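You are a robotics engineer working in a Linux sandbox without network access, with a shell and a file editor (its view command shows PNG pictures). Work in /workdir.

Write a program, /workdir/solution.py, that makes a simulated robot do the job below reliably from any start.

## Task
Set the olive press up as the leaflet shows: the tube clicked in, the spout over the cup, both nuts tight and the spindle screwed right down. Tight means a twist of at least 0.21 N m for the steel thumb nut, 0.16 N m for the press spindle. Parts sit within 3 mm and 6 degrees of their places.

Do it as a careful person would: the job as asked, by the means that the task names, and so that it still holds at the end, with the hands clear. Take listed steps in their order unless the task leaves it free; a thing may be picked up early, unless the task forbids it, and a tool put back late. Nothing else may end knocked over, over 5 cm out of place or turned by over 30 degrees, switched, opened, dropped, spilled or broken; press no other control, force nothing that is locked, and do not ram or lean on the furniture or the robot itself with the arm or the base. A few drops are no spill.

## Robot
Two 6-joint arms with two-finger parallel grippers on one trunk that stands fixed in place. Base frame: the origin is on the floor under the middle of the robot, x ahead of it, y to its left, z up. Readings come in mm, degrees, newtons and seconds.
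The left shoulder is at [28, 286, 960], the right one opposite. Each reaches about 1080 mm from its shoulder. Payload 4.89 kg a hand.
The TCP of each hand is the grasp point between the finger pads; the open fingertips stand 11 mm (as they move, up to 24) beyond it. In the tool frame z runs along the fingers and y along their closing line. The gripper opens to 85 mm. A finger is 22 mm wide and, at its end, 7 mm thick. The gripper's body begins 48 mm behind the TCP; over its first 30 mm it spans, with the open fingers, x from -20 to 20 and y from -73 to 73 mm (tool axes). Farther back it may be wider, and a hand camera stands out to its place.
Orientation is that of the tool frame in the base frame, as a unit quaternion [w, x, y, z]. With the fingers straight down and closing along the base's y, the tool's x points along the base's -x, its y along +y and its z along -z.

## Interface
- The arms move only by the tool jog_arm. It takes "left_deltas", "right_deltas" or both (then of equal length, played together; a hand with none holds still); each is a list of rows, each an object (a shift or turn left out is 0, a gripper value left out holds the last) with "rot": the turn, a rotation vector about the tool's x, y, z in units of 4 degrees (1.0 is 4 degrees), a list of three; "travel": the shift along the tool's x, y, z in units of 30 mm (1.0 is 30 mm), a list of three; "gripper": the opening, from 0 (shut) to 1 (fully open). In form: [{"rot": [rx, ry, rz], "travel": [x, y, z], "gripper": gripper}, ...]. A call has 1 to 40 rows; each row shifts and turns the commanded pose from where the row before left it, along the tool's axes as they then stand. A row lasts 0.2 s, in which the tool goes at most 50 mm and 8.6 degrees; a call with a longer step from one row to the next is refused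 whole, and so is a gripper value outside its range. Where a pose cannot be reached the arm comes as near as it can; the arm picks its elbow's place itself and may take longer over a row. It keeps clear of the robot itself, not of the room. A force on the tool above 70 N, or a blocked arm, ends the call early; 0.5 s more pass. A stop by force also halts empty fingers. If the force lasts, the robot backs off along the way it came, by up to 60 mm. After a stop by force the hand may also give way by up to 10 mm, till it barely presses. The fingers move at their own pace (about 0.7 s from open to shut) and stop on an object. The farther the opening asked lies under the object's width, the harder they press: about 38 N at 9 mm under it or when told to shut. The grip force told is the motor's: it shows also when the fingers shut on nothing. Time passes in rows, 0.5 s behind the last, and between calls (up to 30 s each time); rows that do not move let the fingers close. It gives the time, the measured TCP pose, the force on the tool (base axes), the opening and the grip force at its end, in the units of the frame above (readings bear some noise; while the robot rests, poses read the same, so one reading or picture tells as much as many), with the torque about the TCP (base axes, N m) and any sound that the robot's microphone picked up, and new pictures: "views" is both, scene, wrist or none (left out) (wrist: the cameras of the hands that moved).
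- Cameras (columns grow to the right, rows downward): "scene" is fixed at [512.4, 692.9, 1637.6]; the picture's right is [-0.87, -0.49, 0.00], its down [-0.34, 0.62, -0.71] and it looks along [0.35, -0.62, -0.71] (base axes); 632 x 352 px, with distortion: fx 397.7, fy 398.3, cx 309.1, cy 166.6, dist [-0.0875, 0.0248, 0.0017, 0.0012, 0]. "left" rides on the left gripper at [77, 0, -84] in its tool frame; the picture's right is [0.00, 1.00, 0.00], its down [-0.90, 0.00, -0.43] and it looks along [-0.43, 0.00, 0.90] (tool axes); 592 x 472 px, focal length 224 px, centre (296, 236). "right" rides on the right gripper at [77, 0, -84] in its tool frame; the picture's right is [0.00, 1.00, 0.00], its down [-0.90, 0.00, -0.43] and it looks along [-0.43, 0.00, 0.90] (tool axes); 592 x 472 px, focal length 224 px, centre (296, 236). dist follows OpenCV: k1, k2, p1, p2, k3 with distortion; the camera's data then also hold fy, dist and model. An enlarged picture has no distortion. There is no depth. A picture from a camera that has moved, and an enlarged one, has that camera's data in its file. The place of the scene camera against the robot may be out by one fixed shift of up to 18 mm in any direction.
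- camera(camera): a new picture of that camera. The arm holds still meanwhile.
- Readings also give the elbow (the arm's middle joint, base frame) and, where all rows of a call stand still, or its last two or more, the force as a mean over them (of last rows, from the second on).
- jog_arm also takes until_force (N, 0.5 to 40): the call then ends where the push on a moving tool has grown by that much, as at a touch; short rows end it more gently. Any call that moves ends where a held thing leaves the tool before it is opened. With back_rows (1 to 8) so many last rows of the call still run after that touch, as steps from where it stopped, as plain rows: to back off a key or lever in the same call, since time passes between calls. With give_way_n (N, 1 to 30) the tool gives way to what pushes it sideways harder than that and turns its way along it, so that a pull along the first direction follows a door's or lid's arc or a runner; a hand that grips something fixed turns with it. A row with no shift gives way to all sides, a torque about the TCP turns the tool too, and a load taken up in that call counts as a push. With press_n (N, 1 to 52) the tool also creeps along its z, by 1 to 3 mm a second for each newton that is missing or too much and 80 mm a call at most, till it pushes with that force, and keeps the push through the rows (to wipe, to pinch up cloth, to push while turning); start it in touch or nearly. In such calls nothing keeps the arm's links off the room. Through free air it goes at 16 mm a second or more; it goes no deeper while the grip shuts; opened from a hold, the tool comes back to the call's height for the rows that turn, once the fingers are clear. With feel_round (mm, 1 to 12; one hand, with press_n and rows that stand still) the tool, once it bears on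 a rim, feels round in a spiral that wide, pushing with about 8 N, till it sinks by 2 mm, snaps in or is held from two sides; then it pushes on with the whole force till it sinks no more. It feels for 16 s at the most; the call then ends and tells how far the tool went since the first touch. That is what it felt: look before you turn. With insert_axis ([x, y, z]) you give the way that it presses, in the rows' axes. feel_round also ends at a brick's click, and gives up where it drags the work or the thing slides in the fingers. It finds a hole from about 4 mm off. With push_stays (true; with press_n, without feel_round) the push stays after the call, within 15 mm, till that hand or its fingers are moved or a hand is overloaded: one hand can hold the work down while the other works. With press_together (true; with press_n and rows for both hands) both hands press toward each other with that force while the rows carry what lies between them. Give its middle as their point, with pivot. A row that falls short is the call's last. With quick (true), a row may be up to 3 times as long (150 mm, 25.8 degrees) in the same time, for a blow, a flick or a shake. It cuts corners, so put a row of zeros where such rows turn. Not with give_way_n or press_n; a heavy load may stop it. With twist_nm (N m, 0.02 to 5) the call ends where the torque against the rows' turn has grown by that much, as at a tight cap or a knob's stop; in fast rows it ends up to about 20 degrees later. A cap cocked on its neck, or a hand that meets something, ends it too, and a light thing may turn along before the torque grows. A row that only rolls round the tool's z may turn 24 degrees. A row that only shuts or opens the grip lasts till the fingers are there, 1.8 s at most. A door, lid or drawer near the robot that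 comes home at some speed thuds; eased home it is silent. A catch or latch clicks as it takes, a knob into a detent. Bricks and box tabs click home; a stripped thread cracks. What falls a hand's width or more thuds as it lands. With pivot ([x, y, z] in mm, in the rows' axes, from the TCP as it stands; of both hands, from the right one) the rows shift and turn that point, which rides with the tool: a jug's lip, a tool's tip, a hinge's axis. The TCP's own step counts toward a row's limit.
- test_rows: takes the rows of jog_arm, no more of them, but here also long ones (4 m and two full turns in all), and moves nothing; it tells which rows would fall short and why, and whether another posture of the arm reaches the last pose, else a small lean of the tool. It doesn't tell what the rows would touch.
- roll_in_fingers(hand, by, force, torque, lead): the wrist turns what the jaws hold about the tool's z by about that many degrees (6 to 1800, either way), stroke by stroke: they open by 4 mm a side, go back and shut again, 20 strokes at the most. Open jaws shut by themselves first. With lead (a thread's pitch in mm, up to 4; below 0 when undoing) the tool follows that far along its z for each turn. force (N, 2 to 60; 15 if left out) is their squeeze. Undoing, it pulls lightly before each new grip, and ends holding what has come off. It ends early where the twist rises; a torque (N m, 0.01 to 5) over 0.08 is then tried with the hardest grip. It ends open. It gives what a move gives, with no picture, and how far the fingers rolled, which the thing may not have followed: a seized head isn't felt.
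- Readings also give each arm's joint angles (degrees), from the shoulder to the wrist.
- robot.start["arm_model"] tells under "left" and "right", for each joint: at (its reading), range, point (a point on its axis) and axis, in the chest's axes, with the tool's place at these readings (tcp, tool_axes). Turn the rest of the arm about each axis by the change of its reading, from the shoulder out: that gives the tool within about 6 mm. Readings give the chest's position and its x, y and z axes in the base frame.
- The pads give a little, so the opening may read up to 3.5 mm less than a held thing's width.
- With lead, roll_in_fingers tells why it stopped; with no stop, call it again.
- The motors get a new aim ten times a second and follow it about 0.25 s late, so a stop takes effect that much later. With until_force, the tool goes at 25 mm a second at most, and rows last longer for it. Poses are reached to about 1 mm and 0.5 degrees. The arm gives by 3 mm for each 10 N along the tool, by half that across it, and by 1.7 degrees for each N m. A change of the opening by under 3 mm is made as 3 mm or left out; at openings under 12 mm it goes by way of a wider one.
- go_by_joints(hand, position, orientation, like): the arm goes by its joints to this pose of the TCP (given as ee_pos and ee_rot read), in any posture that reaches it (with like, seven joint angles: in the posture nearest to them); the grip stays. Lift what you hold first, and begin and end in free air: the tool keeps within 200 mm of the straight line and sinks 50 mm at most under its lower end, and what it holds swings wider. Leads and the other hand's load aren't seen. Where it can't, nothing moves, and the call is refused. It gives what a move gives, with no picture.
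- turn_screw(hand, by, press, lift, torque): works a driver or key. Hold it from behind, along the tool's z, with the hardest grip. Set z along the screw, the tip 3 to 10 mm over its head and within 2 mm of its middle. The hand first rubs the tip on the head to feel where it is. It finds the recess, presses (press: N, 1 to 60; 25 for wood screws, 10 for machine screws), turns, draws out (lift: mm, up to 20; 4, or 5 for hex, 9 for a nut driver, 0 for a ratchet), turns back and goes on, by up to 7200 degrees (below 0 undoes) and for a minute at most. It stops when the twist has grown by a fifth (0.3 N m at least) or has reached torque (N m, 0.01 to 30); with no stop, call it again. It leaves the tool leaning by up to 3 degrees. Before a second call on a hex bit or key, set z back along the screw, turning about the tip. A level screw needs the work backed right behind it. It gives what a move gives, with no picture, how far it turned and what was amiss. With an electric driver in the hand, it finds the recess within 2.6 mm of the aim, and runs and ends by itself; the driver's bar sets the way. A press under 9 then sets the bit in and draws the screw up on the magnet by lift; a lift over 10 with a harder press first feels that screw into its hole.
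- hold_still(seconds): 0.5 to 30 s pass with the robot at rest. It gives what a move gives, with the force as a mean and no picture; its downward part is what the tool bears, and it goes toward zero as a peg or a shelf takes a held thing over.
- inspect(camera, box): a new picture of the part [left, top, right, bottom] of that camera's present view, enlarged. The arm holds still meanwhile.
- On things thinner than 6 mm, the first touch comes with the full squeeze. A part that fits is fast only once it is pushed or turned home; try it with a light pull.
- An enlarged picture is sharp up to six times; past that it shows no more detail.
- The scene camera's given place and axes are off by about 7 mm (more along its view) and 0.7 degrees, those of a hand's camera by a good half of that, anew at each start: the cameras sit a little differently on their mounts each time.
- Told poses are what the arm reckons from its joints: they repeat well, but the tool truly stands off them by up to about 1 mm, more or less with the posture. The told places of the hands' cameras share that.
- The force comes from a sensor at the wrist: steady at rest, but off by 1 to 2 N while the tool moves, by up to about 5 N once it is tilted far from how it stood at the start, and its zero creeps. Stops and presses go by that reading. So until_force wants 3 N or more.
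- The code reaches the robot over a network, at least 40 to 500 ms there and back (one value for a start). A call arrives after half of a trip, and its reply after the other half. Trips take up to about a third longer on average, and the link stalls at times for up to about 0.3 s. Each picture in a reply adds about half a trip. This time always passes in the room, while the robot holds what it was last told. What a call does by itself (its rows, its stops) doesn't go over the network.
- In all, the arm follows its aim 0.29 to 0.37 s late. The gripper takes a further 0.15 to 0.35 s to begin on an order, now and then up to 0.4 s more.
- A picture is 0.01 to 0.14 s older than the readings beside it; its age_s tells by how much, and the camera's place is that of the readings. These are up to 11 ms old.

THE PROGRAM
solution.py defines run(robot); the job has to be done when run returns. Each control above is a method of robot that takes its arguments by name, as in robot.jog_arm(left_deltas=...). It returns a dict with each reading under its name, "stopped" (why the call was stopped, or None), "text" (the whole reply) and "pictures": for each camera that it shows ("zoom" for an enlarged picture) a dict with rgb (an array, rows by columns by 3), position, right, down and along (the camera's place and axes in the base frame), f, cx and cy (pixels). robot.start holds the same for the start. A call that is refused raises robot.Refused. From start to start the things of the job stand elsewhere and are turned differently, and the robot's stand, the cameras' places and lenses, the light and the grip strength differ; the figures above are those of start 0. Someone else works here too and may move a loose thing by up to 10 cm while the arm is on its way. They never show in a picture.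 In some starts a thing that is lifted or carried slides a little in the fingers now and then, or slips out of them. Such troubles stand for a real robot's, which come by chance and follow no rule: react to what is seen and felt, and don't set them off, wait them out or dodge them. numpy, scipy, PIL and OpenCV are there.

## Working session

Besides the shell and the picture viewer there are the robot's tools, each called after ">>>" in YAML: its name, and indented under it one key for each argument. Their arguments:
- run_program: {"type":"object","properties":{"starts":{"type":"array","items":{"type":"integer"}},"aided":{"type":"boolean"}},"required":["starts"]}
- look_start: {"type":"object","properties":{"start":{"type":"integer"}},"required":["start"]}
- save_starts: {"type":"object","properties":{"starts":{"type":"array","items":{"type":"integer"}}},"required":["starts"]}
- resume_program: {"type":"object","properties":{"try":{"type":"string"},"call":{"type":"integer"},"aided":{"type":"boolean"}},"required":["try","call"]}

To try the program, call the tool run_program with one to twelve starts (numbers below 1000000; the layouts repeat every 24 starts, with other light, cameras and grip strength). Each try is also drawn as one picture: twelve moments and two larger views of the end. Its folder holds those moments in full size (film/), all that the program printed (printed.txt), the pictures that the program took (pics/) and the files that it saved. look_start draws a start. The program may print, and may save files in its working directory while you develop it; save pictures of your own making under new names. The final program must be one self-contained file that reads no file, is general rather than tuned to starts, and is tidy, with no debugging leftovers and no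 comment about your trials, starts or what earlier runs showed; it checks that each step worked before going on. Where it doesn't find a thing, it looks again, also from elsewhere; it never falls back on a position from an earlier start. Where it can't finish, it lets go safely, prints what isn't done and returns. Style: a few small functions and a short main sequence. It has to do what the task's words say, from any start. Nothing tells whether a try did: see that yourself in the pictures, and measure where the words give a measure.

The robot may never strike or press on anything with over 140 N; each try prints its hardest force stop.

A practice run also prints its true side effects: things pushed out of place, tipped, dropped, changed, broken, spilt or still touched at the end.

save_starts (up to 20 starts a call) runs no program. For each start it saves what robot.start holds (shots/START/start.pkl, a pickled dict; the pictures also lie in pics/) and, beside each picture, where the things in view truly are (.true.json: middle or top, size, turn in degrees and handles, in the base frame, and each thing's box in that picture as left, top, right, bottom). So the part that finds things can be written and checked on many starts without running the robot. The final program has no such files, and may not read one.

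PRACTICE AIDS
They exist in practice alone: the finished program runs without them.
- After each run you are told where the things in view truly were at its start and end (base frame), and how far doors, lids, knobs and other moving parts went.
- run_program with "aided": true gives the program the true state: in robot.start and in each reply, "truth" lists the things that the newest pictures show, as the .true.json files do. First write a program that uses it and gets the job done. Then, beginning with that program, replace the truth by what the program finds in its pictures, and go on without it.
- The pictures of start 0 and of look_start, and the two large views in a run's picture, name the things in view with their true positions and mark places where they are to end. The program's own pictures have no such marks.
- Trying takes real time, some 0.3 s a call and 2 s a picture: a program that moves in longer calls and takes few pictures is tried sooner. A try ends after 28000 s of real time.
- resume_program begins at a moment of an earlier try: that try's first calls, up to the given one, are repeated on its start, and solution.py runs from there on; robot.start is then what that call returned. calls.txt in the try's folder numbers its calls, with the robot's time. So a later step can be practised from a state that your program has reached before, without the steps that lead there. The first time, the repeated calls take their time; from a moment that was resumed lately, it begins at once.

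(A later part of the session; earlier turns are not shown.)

>>> run_program:
  starts: [144,145,146,147,148,149,150,151,152,153,154,155]

```text
start 144: the program ran to its end; ended at 2179 s after 1090 calls; force stops 0; side effects: none; picture: runs/046_start144/film.png
truly, at the start (base frame, mm): blue tasting cup middle [898.0, 396.0, 763.0], turned -112.0 degrees; spouted oil pan middle [830.0, 234.0, 752.0], turned -97.0 degrees; woven press mat middle [927.0, -250.0, 806.0], turned -16.0 degrees; woven press mat middle [913.0, -300.0, 806.0], turned -16.0 degrees; steel press disc middle [871.0, -450.0, 806.0], turned -16.0 degrees; woven press mat middle [899.0, -350.0, 806.0], turned -16.0 degrees; woven press mat middle [885.0, -400.0, 806.0], turned -16.0 degrees; wooden pressure block middle [708.0, -277.0, 758.0], turned -121.0 degrees; red cross beam middle [1030.0, 297.0, 752.0], turned 66.0 degrees; centre tube middle [692.0, 248.0, 751.0], turned 73.0 degrees; steel thumb nut middle [656.0, -437.0, 748.0], turned -103.0 degrees; steel thumb nut middle [723.0, -400.0, 748.0], turned -131.0 degrees; press spindle middle [727.0, -472.0, 781.0], turned -97.0 degrees; spindle block middle [727.0, -472.0, 755.0], turned -97.0 degrees; mat rack middle [899.0, -350.0, 761.0], turned -106.0 degrees
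truly, at the end (base frame, mm): blue tasting cup middle [753.0, -50.0, 777.0], turned -122.0 degrees; spouted oil pan middle [856.0, -50.0, 822.0], turned -90.0 degrees; woven press mat middle [869.0, -51.0, 853.0], turned 76.0 degrees; woven press mat middle [869.0, -50.0, 843.0], turned 45.0 degrees; steel press disc middle [869.0, -51.0, 836.0], turned 4.0 degrees; woven press mat middle [870.0, -51.0, 829.0], turned 6.0 degrees; woven press mat middle [869.0, -51.0, 819.0], turned 55.0 degrees; wooden pressure block middle [870.0, -50.0, 876.0], turned -111.0 degrees; red cross beam middle [870.0, -49.0, 916.0], turned -90.0 degrees; centre tube middle [870.0, -50.0, 845.0], turned 144.0 degrees; steel thumb nut middle [870.0, 55.0, 936.0], turned -88.0 degrees; steel thumb nut middle [870.0, -155.0, 936.0], turned -27.0 degrees; press spindle middle [870.0, -49.0, 932.0], turned -89.0 degrees; spindle block middle [727.0, -472.0, 755.0], turned -97.0 degrees; mat rack middle [899.0, -350.0, 761.0], turned -106.0 degrees
The press is set up.

start 145: the program ran to its end; ended at 2161 s after 1150 calls; force stops 0; side effects: none; picture: runs/046_start145/film.png
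truly, at the start (base frame, mm): blue tasting cup middle [796.0, 456.0, 763.0], turned 71.0 degrees; spouted oil pan middle [726.0, 211.0, 752.0], turned -81.0 degrees; woven press mat middle [933.0, -246.0, 806.0], turned -5.0 degrees; woven press mat middle [928.0, -297.0, 806.0], turned -5.0 degrees; steel press disc middle [914.0, -453.0, 806.0], turned -5.0 degrees; woven press mat middle [923.0, -349.0, 806.0], turned -5.0 degrees; woven press mat middle [919.0, -401.0, 806.0], turned -5.0 degrees; wooden pressure block middle [713.0, -242.0, 758.0], turned -143.0 degrees; red cross beam middle [977.0, 360.0, 752.0], turned -155.0 degrees; centre tube middle [696.0, 414.0, 751.0], turned 80.0 degrees; steel thumb nut middle [679.0, -410.0, 748.0], turned 164.0 degrees; steel thumb nut middle [755.0, -359.0, 748.0], turned -71.0 degrees; press spindle middle [774.0, -566.0, 757.0], turned -114.0 degrees; spindle block middle [750.0, -462.0, 755.0], turned -90.0 degrees
truly, at the end (base frame, mm): blue tasting cup middle [753.0, -49.0, 777.0], turned 65.0 degrees; spouted oil pan middle [856.0, -51.0, 822.0], turned -90.0 degrees; woven press mat middle [869.0, -52.0, 853.0], turned -16.0 degrees; woven press mat middle [869.0, -52.0, 829.0], turned 6.0 degrees; steel press disc middle [869.0, -52.0, 836.0], turned -3.0 degrees; woven press mat middle [869.0, -52.0, 819.0], turned 4.0 degrees; woven press mat middle [869.0, -52.0, 843.0], turned -5.0 degrees; wooden pressure block middle [871.0, -50.0, 876.0], turned -163.0 degrees; red cross beam middle [870.0, -50.0, 916.0], turned 90.0 degrees; centre tube middle [870.0, -51.0, 845.0], turned 139.0 degrees; steel thumb nut middle [870.0, 55.0, 936.0], turned 180.0 degrees; steel thumb nut middle [870.0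, -155.0, 936.0], turned -47.0 degrees; press spindle middle [870.0, -50.0, 932.0], turned 150.0 degrees; spindle block middle [750.0, -462.0, 755.0], turned -90.0 degrees
The press is set up.

start 146: the program ran to its end; ended at 2188 s after 984 calls; force stops 0; side effects: none; picture: runs/046_start146/film.png
truly, at the start (base frame, mm): blue tasting cup middle [851.0, 450.0, 763.0], turned -118.0 degrees; spouted oil pan middle [719.0, 306.0, 752.0], turned -80.0 degrees; woven press mat middle [916.0, -132.0, 806.0], turned 5.0 degrees; woven press mat middle [921.0, -184.0, 806.0], turned 5.0 degrees; steel press disc middle [936.0, -339.0, 806.0], turned 5.0 degrees; woven press mat middle [926.0, -236.0, 806.0], turned 5.0 degrees; woven press mat middle [931.0, -288.0, 806.0], turned 5.0 degrees; wooden pressure block middle [659.0, -138.0, 758.0], turned -17.0 degrees; red cross beam middle [990.0, 434.0, 752.0], turned 90.0 degrees; centre tube middle [735.0, 498.0, 751.0], turned -74.0 degrees; steel thumb nut middle [646.0, -257.0, 748.0], turned 146.0 degrees; steel thumb nut middle [779.0, -250.0, 748.0], turned 120.0 degrees; press spindle middle [721.0, -377.0, 776.0], turned 80.0 degrees; spindle block middle [685.0, -370.0, 755.0], turned -108.0 degrees
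truly, at the end (base frame, mm): blue tasting cup middle [752.0, 51.0, 777.0], turned -128.0 degrees; spouted oil pan middle [856.0, 50.0, 822.0], turned -91.0 degrees; woven press mat middle [868.0, 49.0, 853.0], turned -15.0 degrees; woven press mat middle [868.0, 49.0, 819.0], turned 1.0 degrees; steel press disc middle [868.0, 49.0, 836.0], turned 58.0 degrees; woven press mat middle [869.0, 49.0, 829.0], turned 4.0 degrees; woven press mat middle [869.0, 49.0, 843.0], turned 67.0 degrees; wooden pressure block middle [871.0, 50.0, 876.0], turned -17.0 degrees; red cross beam middle [870.0, 49.0, 916.0], turned -90.0 degrees; centre tube middle [870.0, 49.0, 845.0], turned 176.0 degrees; steel thumb nut middle [870.0, -55.0, 936.0], turned 160.0 degrees; steel thumb nut middle [870.0, 155.0, 936.0], turned 150.0 degrees; press spindle middle [870.0, 49.0, 932.0], turned 99.0 degrees; spindle block middle [685.0, -370.0, 755.0], turned -107.0 degrees
Mishap: the left arm did not get through (stopped in row 10 (left hand): the held thing left the tool; the commanded pose is now the measured one).
The press is set up.

start 147: the program ran to its end; ended at 1989 s after 936 calls; force stops 0; side effects: none; picture: runs/046_start147/film.png
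truly, at the start (base frame, mm): blue tasting cup middle [832.0, 429.0, 763.0], turned 1.0 degrees; spouted oil pan middle [752.0, 218.0, 752.0], turned -77.0 degrees; woven press mat middle [896.0, -235.0, 806.0], turned 10.0 degrees; woven press mat middle [905.0, -286.0, 806.0], turned 10.0 degrees; steel press disc middle [932.0, -440.0, 806.0], turned 10.0 degrees; woven press mat middle [914.0, -338.0, 806.0], turned 10.0 degrees; woven press mat middle [923.0, -389.0, 806.0], turned 10.0 degrees; wooden pressure block middle [678.0, -253.0, 758.0], turned 53.0 degrees; red cross beam middle [977.0, 328.0, 752.0], turned -119.0 degrees; centre tube middle [709.0, 405.0, 751.0], turned -148.0 degrees; steel thumb nut middle [700.0, -392.0, 748.0], turned 0.0 degrees; steel thumb nut middle [796.0, -314.0, 748.0], turned -106.0 degrees; press spindle middle [768.0, -559.0, 757.0], turned 95.0 degrees
truly, at the end (base frame, mm): blue tasting cup middle [754.0, -50.0, 777.0], turned -10.0 degrees; spouted oil pan middle [857.0, -50.0, 822.0], turned -91.0 degrees; woven press mat middle [869.0, -51.0, 853.0], turned 44.0 degrees; woven press mat middle [869.0, -51.0, 843.0], turned -5.0 degrees; steel press disc middle [870.0, -52.0, 836.0], turned 65.0 degrees; woven press mat middle [870.0, -51.0, 829.0], turned 56.0 degrees; woven press mat middle [869.0, -51.0, 819.0], turned 59.0 degrees; wooden pressure block middle [871.0, -50.0, 876.0], turned 73.0 degrees; red cross beam middle [869.0, -49.0, 916.0], turned 90.0 degrees; centre tube middle [871.0, -50.0, 845.0], turned 149.0 degrees; steel thumb nut middle [870.0, 55.0, 936.0], turned 33.0 degrees; steel thumb nut middle [870.0, -155.0, 936.0], turned -100.0 degrees; press spindle middle [869.0, -49.0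, 932.0], turned 87.0 degrees; spindle block middle [750.0, -462.0, 755.0], turned -90.0 degrees
The press is set up.

start 148: the program ran to its end; ended at 2965 s after 1515 calls; force stops 0; side effects: none; picture: runs/046_start148/film.png
truly, at the start (base frame, mm): blue tasting cup middle [805.0, 431.0, 763.0], turned -49.0 degrees; spouted oil pan middle [730.0, 237.0, 752.0], turned 29.0 degrees; woven press mat middle [916.0, -229.0, 806.0], turned -7.0 degrees; woven press mat middle [910.0, -281.0, 806.0], turned -7.0 degrees; steel press disc middle [890.0, -435.0, 806.0], turned -7.0 degrees; woven press mat middle [903.0, -332.0, 806.0], turned -7.0 degrees; woven press mat middle [896.0, -384.0, 806.0], turned -7.0 degrees; wooden pressure block middle [743.0, -237.0, 758.0], turned -89.0 degrees; red cross beam middle [1051.0, 363.0, 752.0], turned -95.0 degrees; centre tube middle [704.0, 456.0, 751.0], turned -61.0 degrees; steel thumb nut middle [657.0, -368.0, 748.0], turned 69.0 degrees; steel thumb nut middle [640.0, -287.0, 748.0], turned 94.0 degrees; press spindle middle [789.0, -511.0, 757.0], turned -87.0 degrees; spindle block middle [750.0, -412.0, 755.0], turned -90.0 degrees; mat rack middle [903.0, -332.0, 761.0], turned -97.0 degrees
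truly, at the end (base frame, mm): blue tasting cup middle [753.0, 0.0, 777.0], turned -69.0 degrees; spouted oil pan middle [856.0, 0.0, 822.0], turned -90.0 degrees; woven press mat middle [869.0, 0.0, 853.0], turned -76.0 degrees; woven press mat middle [869.0, -1.0, 843.0], turned -6.0 degrees; steel press disc middle [869.0, -1.0, 836.0], turned 4.0 degrees; woven press mat middle [869.0, -1.0, 829.0], turned 134.0 degrees; woven press mat middle [869.0, 0.0, 819.0], turned 54.0 degrees; wooden pressure block middle [871.0, -1.0, 876.0], turned -69.0 degrees; red cross beam middle [870.0, 1.0, 916.0], turned 90.0 degrees; centre tube middle [871.0, 0.0, 845.0], turned 174.0 degrees; steel thumb nut middle [870.0, 105.0, 936.0], turned 97.0 degrees; steel thumb nut middle [870.0, -105.0, 936.0], turned 98.0 degrees; press spindle middle [870.0, 1.0, 932.0], turned 87.0 degrees; spindle block middle [750.0, -412.0, 755.0], turned -90.0 degrees
Mishap: the right arm did not get through (stopped in row 8 (right hand): the held thing left the tool; the commanded pose is now the measured one).
Mishap: the right arm did not get through (stopped in row 6 (right hand): the held thing left the tool; the commanded pose is now the measured one).
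Mishap: the mat would not go into its place.
The press is set up.

start 149: the program ran to its end; ended at 2105 s after 946 calls; force stops 0; side effects: none; picture: runs/046_start149/film.png
truly, at the start (base frame, mm): blue tasting cup middle [823.0, 451.0, 763.0], turned -91.0 degrees; spouted oil pan middle [758.0, 275.0, 752.0], turned 84.0 degrees; woven press mat middle [933.0, -233.0, 806.0], turned 0.0 degrees; woven press mat middle [933.0, -285.0, 806.0], turned 0.0 degrees; steel press disc middle [932.0, -441.0, 806.0], turned 0.0 degrees; woven press mat middle [933.0, -337.0, 806.0], turned 0.0 degrees; woven press mat middle [932.0, -389.0, 806.0], turned 0.0 degrees; wooden pressure block middle [780.0, -222.0, 758.0], turned -84.0 degrees; red cross beam middle [923.0, 354.0, 752.0], turned 85.0 degrees; centre tube middle [738.0, 464.0, 751.0], turned -15.0 degrees; steel thumb nut middle [654.0, -344.0, 748.0], turned 178.0 degrees; steel thumb nut middle [790.0, -323.0, 748.0], turned 89.0 degrees; press spindle middle [806.0, -532.0, 757.0], turned -121.0 degrees
truly, at the end (base frame, mm): blue tasting cup middle [754.0, 0.0, 777.0], turned -101.0 degrees; spouted oil pan middle [856.0, 0.0, 822.0], turned -90.0 degrees; woven press mat middle [869.0, -1.0, 829.0], turned 4.0 degrees; woven press mat middle [869.0, 0.0, 843.0], turned 45.0 degrees; steel press disc middle [870.0, -1.0, 836.0], turned -6.0 degrees; woven press mat middle [869.0, 0.0, 853.0], turned -40.0 degrees; woven press mat middle [870.0, 1.0, 819.0], turned 9.0 degrees; wooden pressure block middle [870.0, 0.0, 876.0], turned -74.0 degrees; red cross beam middle [870.0, 0.0, 916.0], turned -90.0 degrees; centre tube middle [871.0, 0.0, 845.0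], turned 145.0 degrees; steel thumb nut middle [870.0, 105.0, 936.0], turned -152.0 degrees; steel thumb nut middle [870.0, -105.0, 936.0], turned 144.0 degrees; press spindle middle [870.0, 0.0, 932.0], turned 91.0 degrees; spindle block middle [750.0, -412.0, 755.0], turned -90.0 degrees
Mishap: the right arm did not get through (stopped in row 6 (right hand): the held thing left the tool; the commanded pose is now the measured one).
The press is set up.

start 150: the program ran to its end; ended at 1950 s after 948 calls; force stops 0; side effects: none; picture: runs/046_start150/film.png
truly, at the start (base frame, mm): blue tasting cup middle [747.0, 442.0, 763.0], turned -171.0 degrees; spouted oil pan middle [737.0, 251.0, 752.0], turned -86.0 degrees; woven press mat middle [906.0, -206.0, 806.0], turned 2.0 degrees; woven press mat middle [908.0, -257.0, 806.0], turned 2.0 degrees; steel press disc middle [915.0, -413.0, 806.0], turned 2.0 degrees; woven press mat middle [911.0, -309.0, 806.0], turned 2.0 degrees; woven press mat middle [913.0, -361.0, 806.0], turned 2.0 degrees; wooden pressure block middle [716.0, -201.0, 758.0], turned -42.0 degrees; red cross beam middle [987.0, 388.0, 752.0], turned 33.0 degrees; centre tube middle [642.0, 380.0, 751.0], turned -21.0 degrees; steel thumb nut middle [721.0, -330.0, 748.0], turned 65.0 degrees; steel thumb nut middle [786.0, -340.0, 748.0], turned 71.0 degrees; press spindle middle [795.0, -465.0, 757.0], turned -1.0 degrees; spindle block middle [750.0, -412.0, 755.0], turned -90.0 degrees
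truly, at the end (base frame, mm): blue tasting cup middle [753.0, 1.0, 777.0], turned 169.0 degrees; spouted oil pan middle [855.0, 0.0, 822.0], turned -90.0 degrees; woven press mat middle [868.0, -1.0, 853.0], turned -14.0 degrees; woven press mat middle [869.0, 0.0, 829.0], turned 6.0 degrees; steel press disc middle [868.0, -1.0, 836.0], turned 4.0 degrees; woven press mat middle [868.0, 0.0, 819.0], turned 3.0 degrees; woven press mat middle [868.0, -1.0, 843.0], turned 5.0 degrees; wooden pressure block middle [870.0, 0.0, 876.0], turned -31.0 degrees; red cross beam middle [869.0, 1.0, 916.0], turned -90.0 degrees; centre tube middle [869.0, 0.0, 845.0], turned 145.0 degrees; steel thumb nut middle [870.0, 105.0, 936.0], turned 112.0 degrees; steel thumb nut middle [870.0, -105.0, 936.0], turned -132.0 degrees; press spindle middle [869.0, 1.0, 932.0], turned 89.0 degrees; spindle block middle [750.0, -412.0, 755.0], turned -90.0 degrees; mat rack middle [911.0, -309.0, 761.0], turned -88.0 degrees
The press is set up.

start 151: the program ran to its end; ended at 2027 s after 984 calls; force stops 0; side effects: none; picture: runs/046_start151/film.png
truly, at the start (base frame, mm): blue tasting cup middle [751.0, 337.0, 763.0], turned 70.0 degrees; spouted oil pan middle [809.0, 148.0, 752.0], turned -89.0 degrees; woven press mat middle [952.0, -291.0, 806.0], turned 1.0 degrees; woven press mat middle [953.0, -343.0, 806.0], turned 1.0 degrees; steel press disc middle [955.0, -499.0, 806.0], turned 1.0 degrees; woven press mat middle [953.0, -395.0, 806.0], turned 1.0 degrees; woven press mat middle [954.0, -447.0, 806.0], turned 1.0 degrees; wooden pressure block middle [688.0, -330.0, 758.0], turned -68.0 degrees; red cross beam middle [1020.0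, 251.0, 752.0], turned -128.0 degrees; centre tube middle [667.0, 224.0, 751.0], turned 113.0 degrees; steel thumb nut middle [677.0, -505.0, 748.0], turned -82.0 degrees; steel thumb nut middle [800.0, -308.0, 748.0], turned -68.0 degrees; press spindle middle [892.0, -605.0, 757.0], turned 56.0 degrees
truly, at the end (base frame, mm): blue tasting cup middle [753.0, -100.0, 777.0], turned 61.0 degrees; spouted oil pan middle [856.0, -100.0, 822.0], turned -90.0 degrees; woven press mat middle [870.0, -100.0, 853.0], turned -26.0 degrees; woven press mat middle [869.0, -101.0, 843.0], turned 55.0 degrees; steel press disc middle [868.0, -101.0, 836.0], turned -6.0 degrees; woven press mat middle [868.0, -101.0, 819.0], turned 52.0 degrees; woven press mat middle [868.0, -101.0, 829.0], turned 55.0 degrees; wooden pressure block middle [870.0, -99.0, 876.0], turned -58.0 degrees; red cross beam middle [870.0, -100.0, 916.0], turned 90.0 degrees; centre tube middle [870.0, -100.0, 845.0], turned 172.0 degrees; steel thumb nut middle [870.0, 5.0, 936.0], turned -66.0 degrees; steel thumb nut middle [870.0, -205.0, 936.0], turned -63.0 degrees; press spindle middle [870.0, -100.0, 932.0], turned 91.0 degrees; spindle block middle [750.0, -512.0, 755.0], turned -90.0 degrees
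The press is set up.

start 152: the program ran to its end; ended at 2816 s after 1702 calls; force stops 0; side effects: none; picture: runs/046_start152/film.png
truly, at the start (base frame, mm): blue tasting cup middle [926.0, 401.0, 763.0], turned -28.0 degrees; spouted oil pan middle [788.0, 182.0, 752.0], turned 33.0 degrees; woven press mat middle [910.0, -283.0, 806.0], turned 2.0 degrees; woven press mat middle [912.0, -335.0, 806.0], turned 2.0 degrees; steel press disc middle [919.0, -491.0, 806.0], turned 2.0 degrees; woven press mat middle [915.0, -387.0, 806.0], turned 2.0 degrees; woven press mat middle [917.0, -439.0, 806.0], turned 2.0 degrees; wooden pressure block middle [752.0, -267.0, 758.0], turned -171.0 degrees; red cross beam middle [1021.0, 125.0, 752.0], turned -65.0 degrees; centre tube middle [787.0, 438.0, 751.0], turned 67.0 degrees; steel thumb nut middle [691.0, -385.0, 748.0], turned 115.0 degrees; steel thumb nut middle [806.0, -387.0, 748.0], turned 74.0 degrees; press spindle middle [716.0, -482.0, 757.0], turned 33.0 degrees
truly, at the end (base frame, mm): blue tasting cup middle [802.0, -50.0, 777.0], turned -48.0 degrees; spouted oil pan middle [905.0, -50.0, 822.0], turned -90.0 degrees; woven press mat middle [918.0, -51.0, 853.0], turned -5.0 degrees; woven press mat middle [918.0, -51.0, 829.0], turned 55.0 degrees; steel press disc middle [919.0, -51.0, 836.0], turned 5.0 degrees; woven press mat middle [918.0, -51.0, 819.0], turned 4.0 degrees; woven press mat middle [918.0, -50.0, 843.0], turned 45.0 degrees; wooden pressure block middle [920.0, -50.0, 876.0], turned -151.0 degrees; red cross beam middle [920.0, -50.0, 916.0], turned -90.0 degrees; centre tube middle [920.0, -50.0, 845.0], turned 173.0 degrees; steel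 thumb nut middle [920.0, 55.0, 936.0], turned 134.0 degrees; steel thumb nut middle [920.0, -155.0, 936.0], turned 40.0 degrees; press spindle middle [920.0, -50.0, 932.0], turned 31.0 degrees; spindle block middle [759.0, -455.0, 755.0], turned -85.0 degrees; mat rack middle [915.0, -387.0, 761.0], turned -88.0 degrees
Mishap: the beam is no longer where it was.
The press is set up.

start 153: the program ran to its end; ended at 2302 s after 1004 calls; force stops 0; side effects: none; picture: runs/046_start153/film.png
truly, at the start (base frame, mm): blue tasting cup middle [915.0, 458.0, 763.0], turned 124.0 degrees; spouted oil pan middle [718.0, 236.0, 752.0], turned 13.0 degrees; woven press mat middle [927.0, -224.0, 806.0], turned 5.0 degrees; woven press mat middle [932.0, -276.0, 806.0], turned 5.0 degrees; steel press disc middle [947.0, -431.0, 806.0], turned 5.0 degrees; woven press mat middle [937.0, -328.0, 806.0], turned 5.0 degrees; woven press mat middle [942.0, -380.0, 806.0], turned 5.0 degrees; wooden pressure block middle [728.0, -269.0, 758.0], turned 133.0 degrees; red cross beam middle [1018.0, 303.0, 752.0], turned 136.0 degrees; centre tube middle [692.0, 410.0, 751.0], turned -107.0 degrees; steel thumb nut middle [669.0, -398.0, 748.0], turned -119.0 degrees; steel thumb nut middle [748.0, -395.0, 748.0], turned 62.0 degrees; press spindle middle [840.0, -559.0, 757.0], turned -8.0 degrees
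truly, at the end (base frame, mm): blue tasting cup middle [753.0, -50.0, 777.0], turned 141.0 degrees; spouted oil pan middle [857.0, -50.0, 822.0], turned -91.0 degrees; woven press mat middle [869.0, -51.0, 829.0], turned -8.0 degrees; woven press mat middle [869.0, -51.0, 819.0], turned 0.0 degrees; steel press disc middle [870.0, -51.0, 836.0], turned 1.0 degrees; woven press mat middle [870.0, -51.0, 853.0], turned -15.0 degrees; woven press mat middle [870.0, -51.0, 843.0], turned 55.0 degrees; wooden pressure block middle [871.0, -51.0, 876.0], turned 152.0 degrees; red cross beam middle [869.0, -49.0, 916.0], turned 90.0 degrees; centre tube middle [871.0, -50.0, 845.0], turned 148.0 degrees; steel thumb nut middle [870.0, 55.0, 936.0], turned -103.0 degrees; steel thumb nut middle [870.0, -155.0, 936.0], turned 146.0 degrees; press spindle middle [869.0, -49.0, 932.0], turned 90.0 degrees; spindle block middle [750.0, -462.0, 755.0], turned -90.0 degrees
Mishap: the fingers missed the nut.
The press is set up.

start 154: the program ran to its end; ended at 2117 s after 976 calls; force stops 0; side effects: none; picture: runs/046_start154/film.png
truly, at the start (base frame, mm): blue tasting cup middle [839.0, 324.0, 763.0], turned 126.0 degrees; spouted oil pan middle [735.0, 153.0, 752.0], turned -80.0 degrees; woven press mat middle [939.0, -331.0, 806.0], turned -11.0 degrees; woven press mat middle [930.0, -383.0, 806.0], turned -11.0 degrees; steel press disc middle [901.0, -536.0, 806.0], turned -11.0 degrees; woven press mat middle [920.0, -434.0, 806.0], turned -11.0 degrees; woven press mat middle [910.0, -485.0, 806.0], turned -11.0 degrees; wooden pressure block middle [656.0, -328.0, 758.0], turned 35.0 degrees; red cross beam middle [972.0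, 232.0, 752.0], turned 99.0 degrees; centre tube middle [762.0, 424.0, 751.0], turned 75.0 degrees; steel thumb nut middle [665.0, -491.0, 748.0], turned -102.0 degrees; steel thumb nut middle [784.0, -367.0, 748.0], turned 3.0 degrees; press spindle middle [779.0, -498.0, 781.0], turned -90.0 degrees; spindle block middle [779.0, -498.0, 755.0], turned -90.0 degrees
truly, at the end (base frame, mm): blue tasting cup middle [754.0, -100.0, 777.0], turned 99.0 degrees; spouted oil pan middle [856.0, -101.0, 822.0], turned -90.0 degrees; woven press mat middle [869.0, -101.0, 853.0], turned -14.0 degrees; woven press mat middle [869.0, -101.0, 829.0], turned 4.0 degrees; steel press disc middle [869.0, -102.0, 836.0], turned 4.0 degrees; woven press mat middle [869.0, -101.0, 819.0], turned 9.0 degrees; woven press mat middle [869.0, -101.0, 843.0], turned 45.0 degrees; wooden pressure block middle [871.0, -100.0, 876.0], turned 45.0 degrees; red cross beam middle [870.0, -99.0, 916.0], turned 90.0 degrees; centre tube middle [870.0, -101.0, 845.0], turned 174.0 degrees; steel thumb nut middle [870.0, 5.0, 936.0], turned -74.0 degrees; steel thumb nut middle [870.0, -205.0, 936.0], turned 19.0 degrees; press spindle middle [870.0, -99.0, 932.0], turned -85.0 degrees; spindle block middle [779.0, -498.0, 755.0], turned -90.0 degrees
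Mishap: the cup is no longer where it was.
Mishap: the tube would not go into its place.
The press is set up.

start 155: the program ran to its end; ended at 2148 s after 1038 calls; force stops 0; side effects: none; picture: runs/046_start155/film.png
truly, at the start (base frame, mm): blue tasting cup middle [849.0, 457.0, 763.0], turned 171.0 degrees; spouted oil pan middle [775.0, 272.0, 752.0], turned -97.0 degrees; woven press mat middle [955.0, -221.0, 806.0], turned -16.0 degrees; woven press mat middle [941.0, -271.0, 806.0], turned -16.0 degrees; steel press disc middle [900.0, -421.0, 806.0], turned -16.0 degrees; woven press mat middle [928.0, -321.0, 806.0], turned -16.0 degrees; woven press mat middle [914.0, -371.0, 806.0], turned -16.0 degrees; wooden pressure block middle [698.0, -217.0, 758.0], turned 177.0 degrees; red cross beam middle [969.0, 320.0, 752.0], turned 102.0 degrees; centre tube middle [766.0, 441.0, 751.0], turned -135.0 degrees; steel thumb nut middle [656.0, -389.0, 748.0], turned 76.0 degrees; steel thumb nut middle [723.0, -338.0, 748.0], turned -44.0 degrees; press spindle middle [703.0, -503.0, 757.0], turned 58.0 degrees
truly, at the end (base frame, mm): blue tasting cup middle [753.0, 0.0, 777.0], turned 161.0 degrees; spouted oil pan middle [855.0, 0.0, 822.0], turned -90.0 degrees; woven press mat middle [868.0, 0.0, 853.0], turned -36.0 degrees; woven press mat middle [868.0, -1.0, 843.0], turned -7.0 degrees; steel press disc middle [868.0, -1.0, 836.0], turned 5.0 degrees; woven press mat middle [868.0, -1.0, 819.0], turned 1.0 degrees; woven press mat middle [868.0, -1.0, 829.0], turned 4.0 degrees; wooden pressure block middle [870.0, 0.0, 876.0], turned -173.0 degrees; red cross beam middle [871.0, 0.0, 916.0], turned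 90.0 degrees; centre tube middle [870.0, 0.0, 845.0], turned 143.0 degrees; steel thumb nut middle [870.0, 105.0, 936.0], turned 104.0 degrees; steel thumb nut middle [870.0, -105.0, 936.0], turned 21.0 degrees; press spindle middle [871.0, 0.0, 932.0], turned 92.0 degrees; spindle block middle [750.0, -412.0, 755.0], turned -90.0 degrees
The press is set up.
```

```bash
cd /workdir && cmp solution.py runs/046_start155/solution.py && echo same-as-run && grep -n -i "pickle\|open(\|truth\|save_state\|TODO\|start [0-9]" solution.py; grep -h "Mishap" runs/046_start*/printed.txt | sed 's/stopped in row [0-9]* //' | cut -c1-100 | sort | uniq -c; for r in 038 040 042 046; do echo $r slips $(cat runs/${r}_start*/printed.txt | grep -c "left the tool"); done
```

```text
same-as-run
      1 Mishap: the beam is no longer where it was.
      1 Mishap: the cup is no longer where it was.
      1 Mishap: the fingers missed the nut.
      1 Mishap: the left arm did not get through ((left hand): the held thing left the tool; the commanded p
      1 Mishap: the mat would not go into its place.
      3 Mishap: the right arm did not get through ((right hand): the held thing left the tool; the commanded
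      1 Mishap: the tube would not go into its place.
038 slips 5
040 slips 0
042 slips 5
046 slips 4
```

View /workdir/runs/046_start152/film.png

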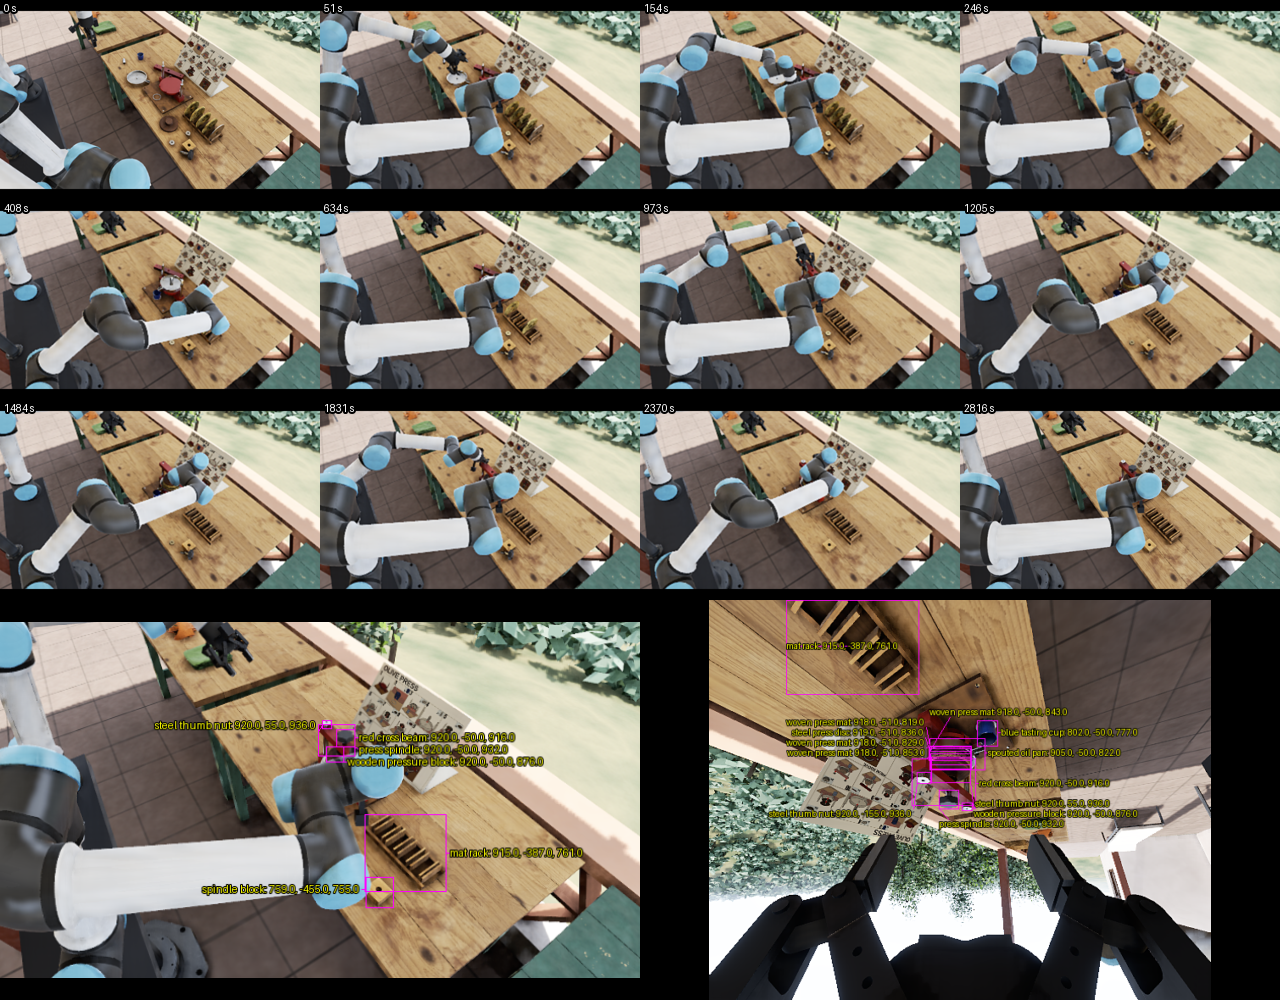

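View /workdir/runs/046_start148/film.png

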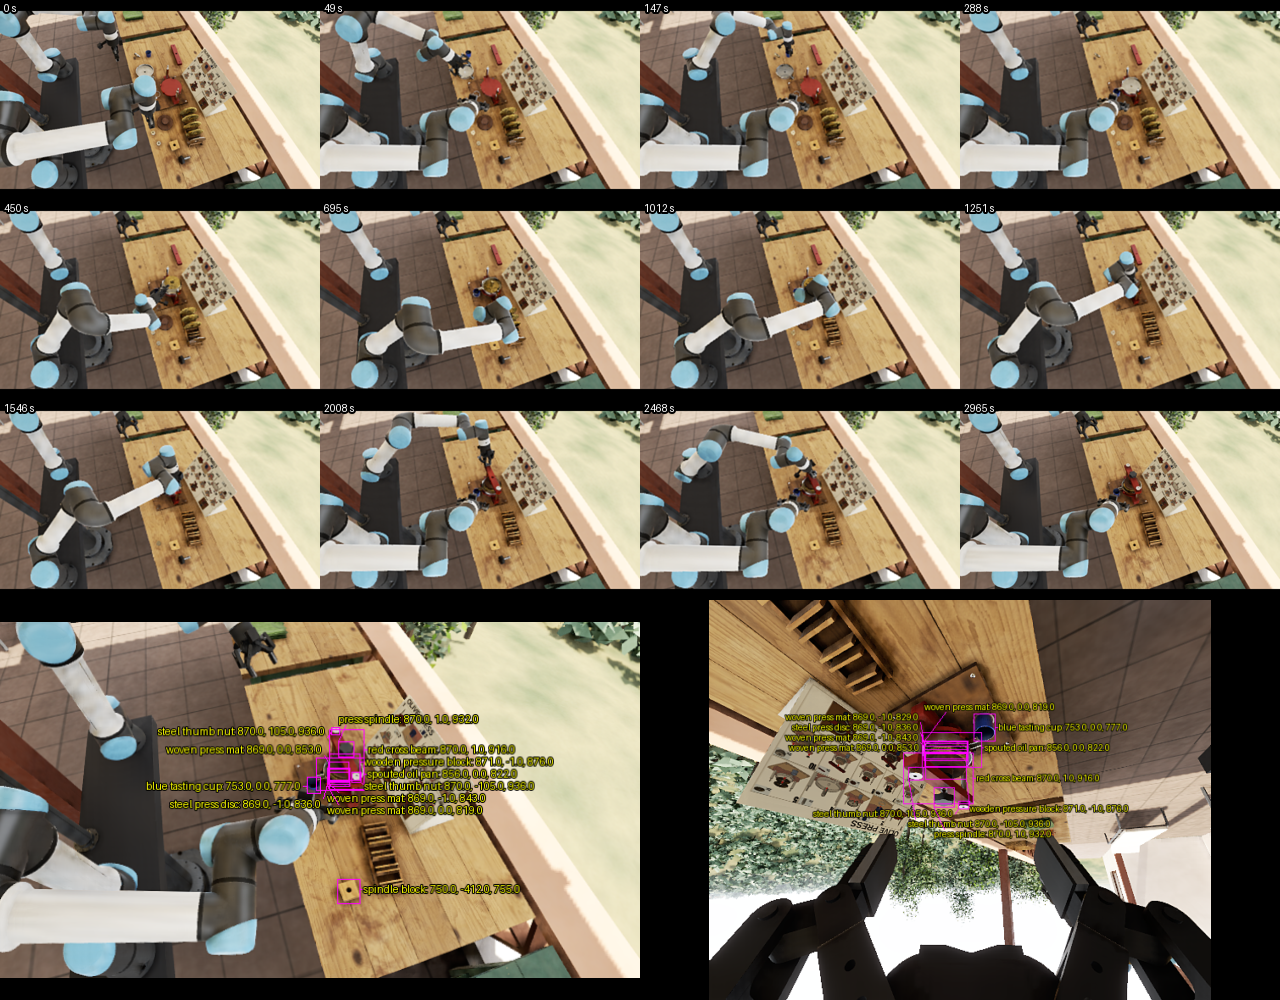

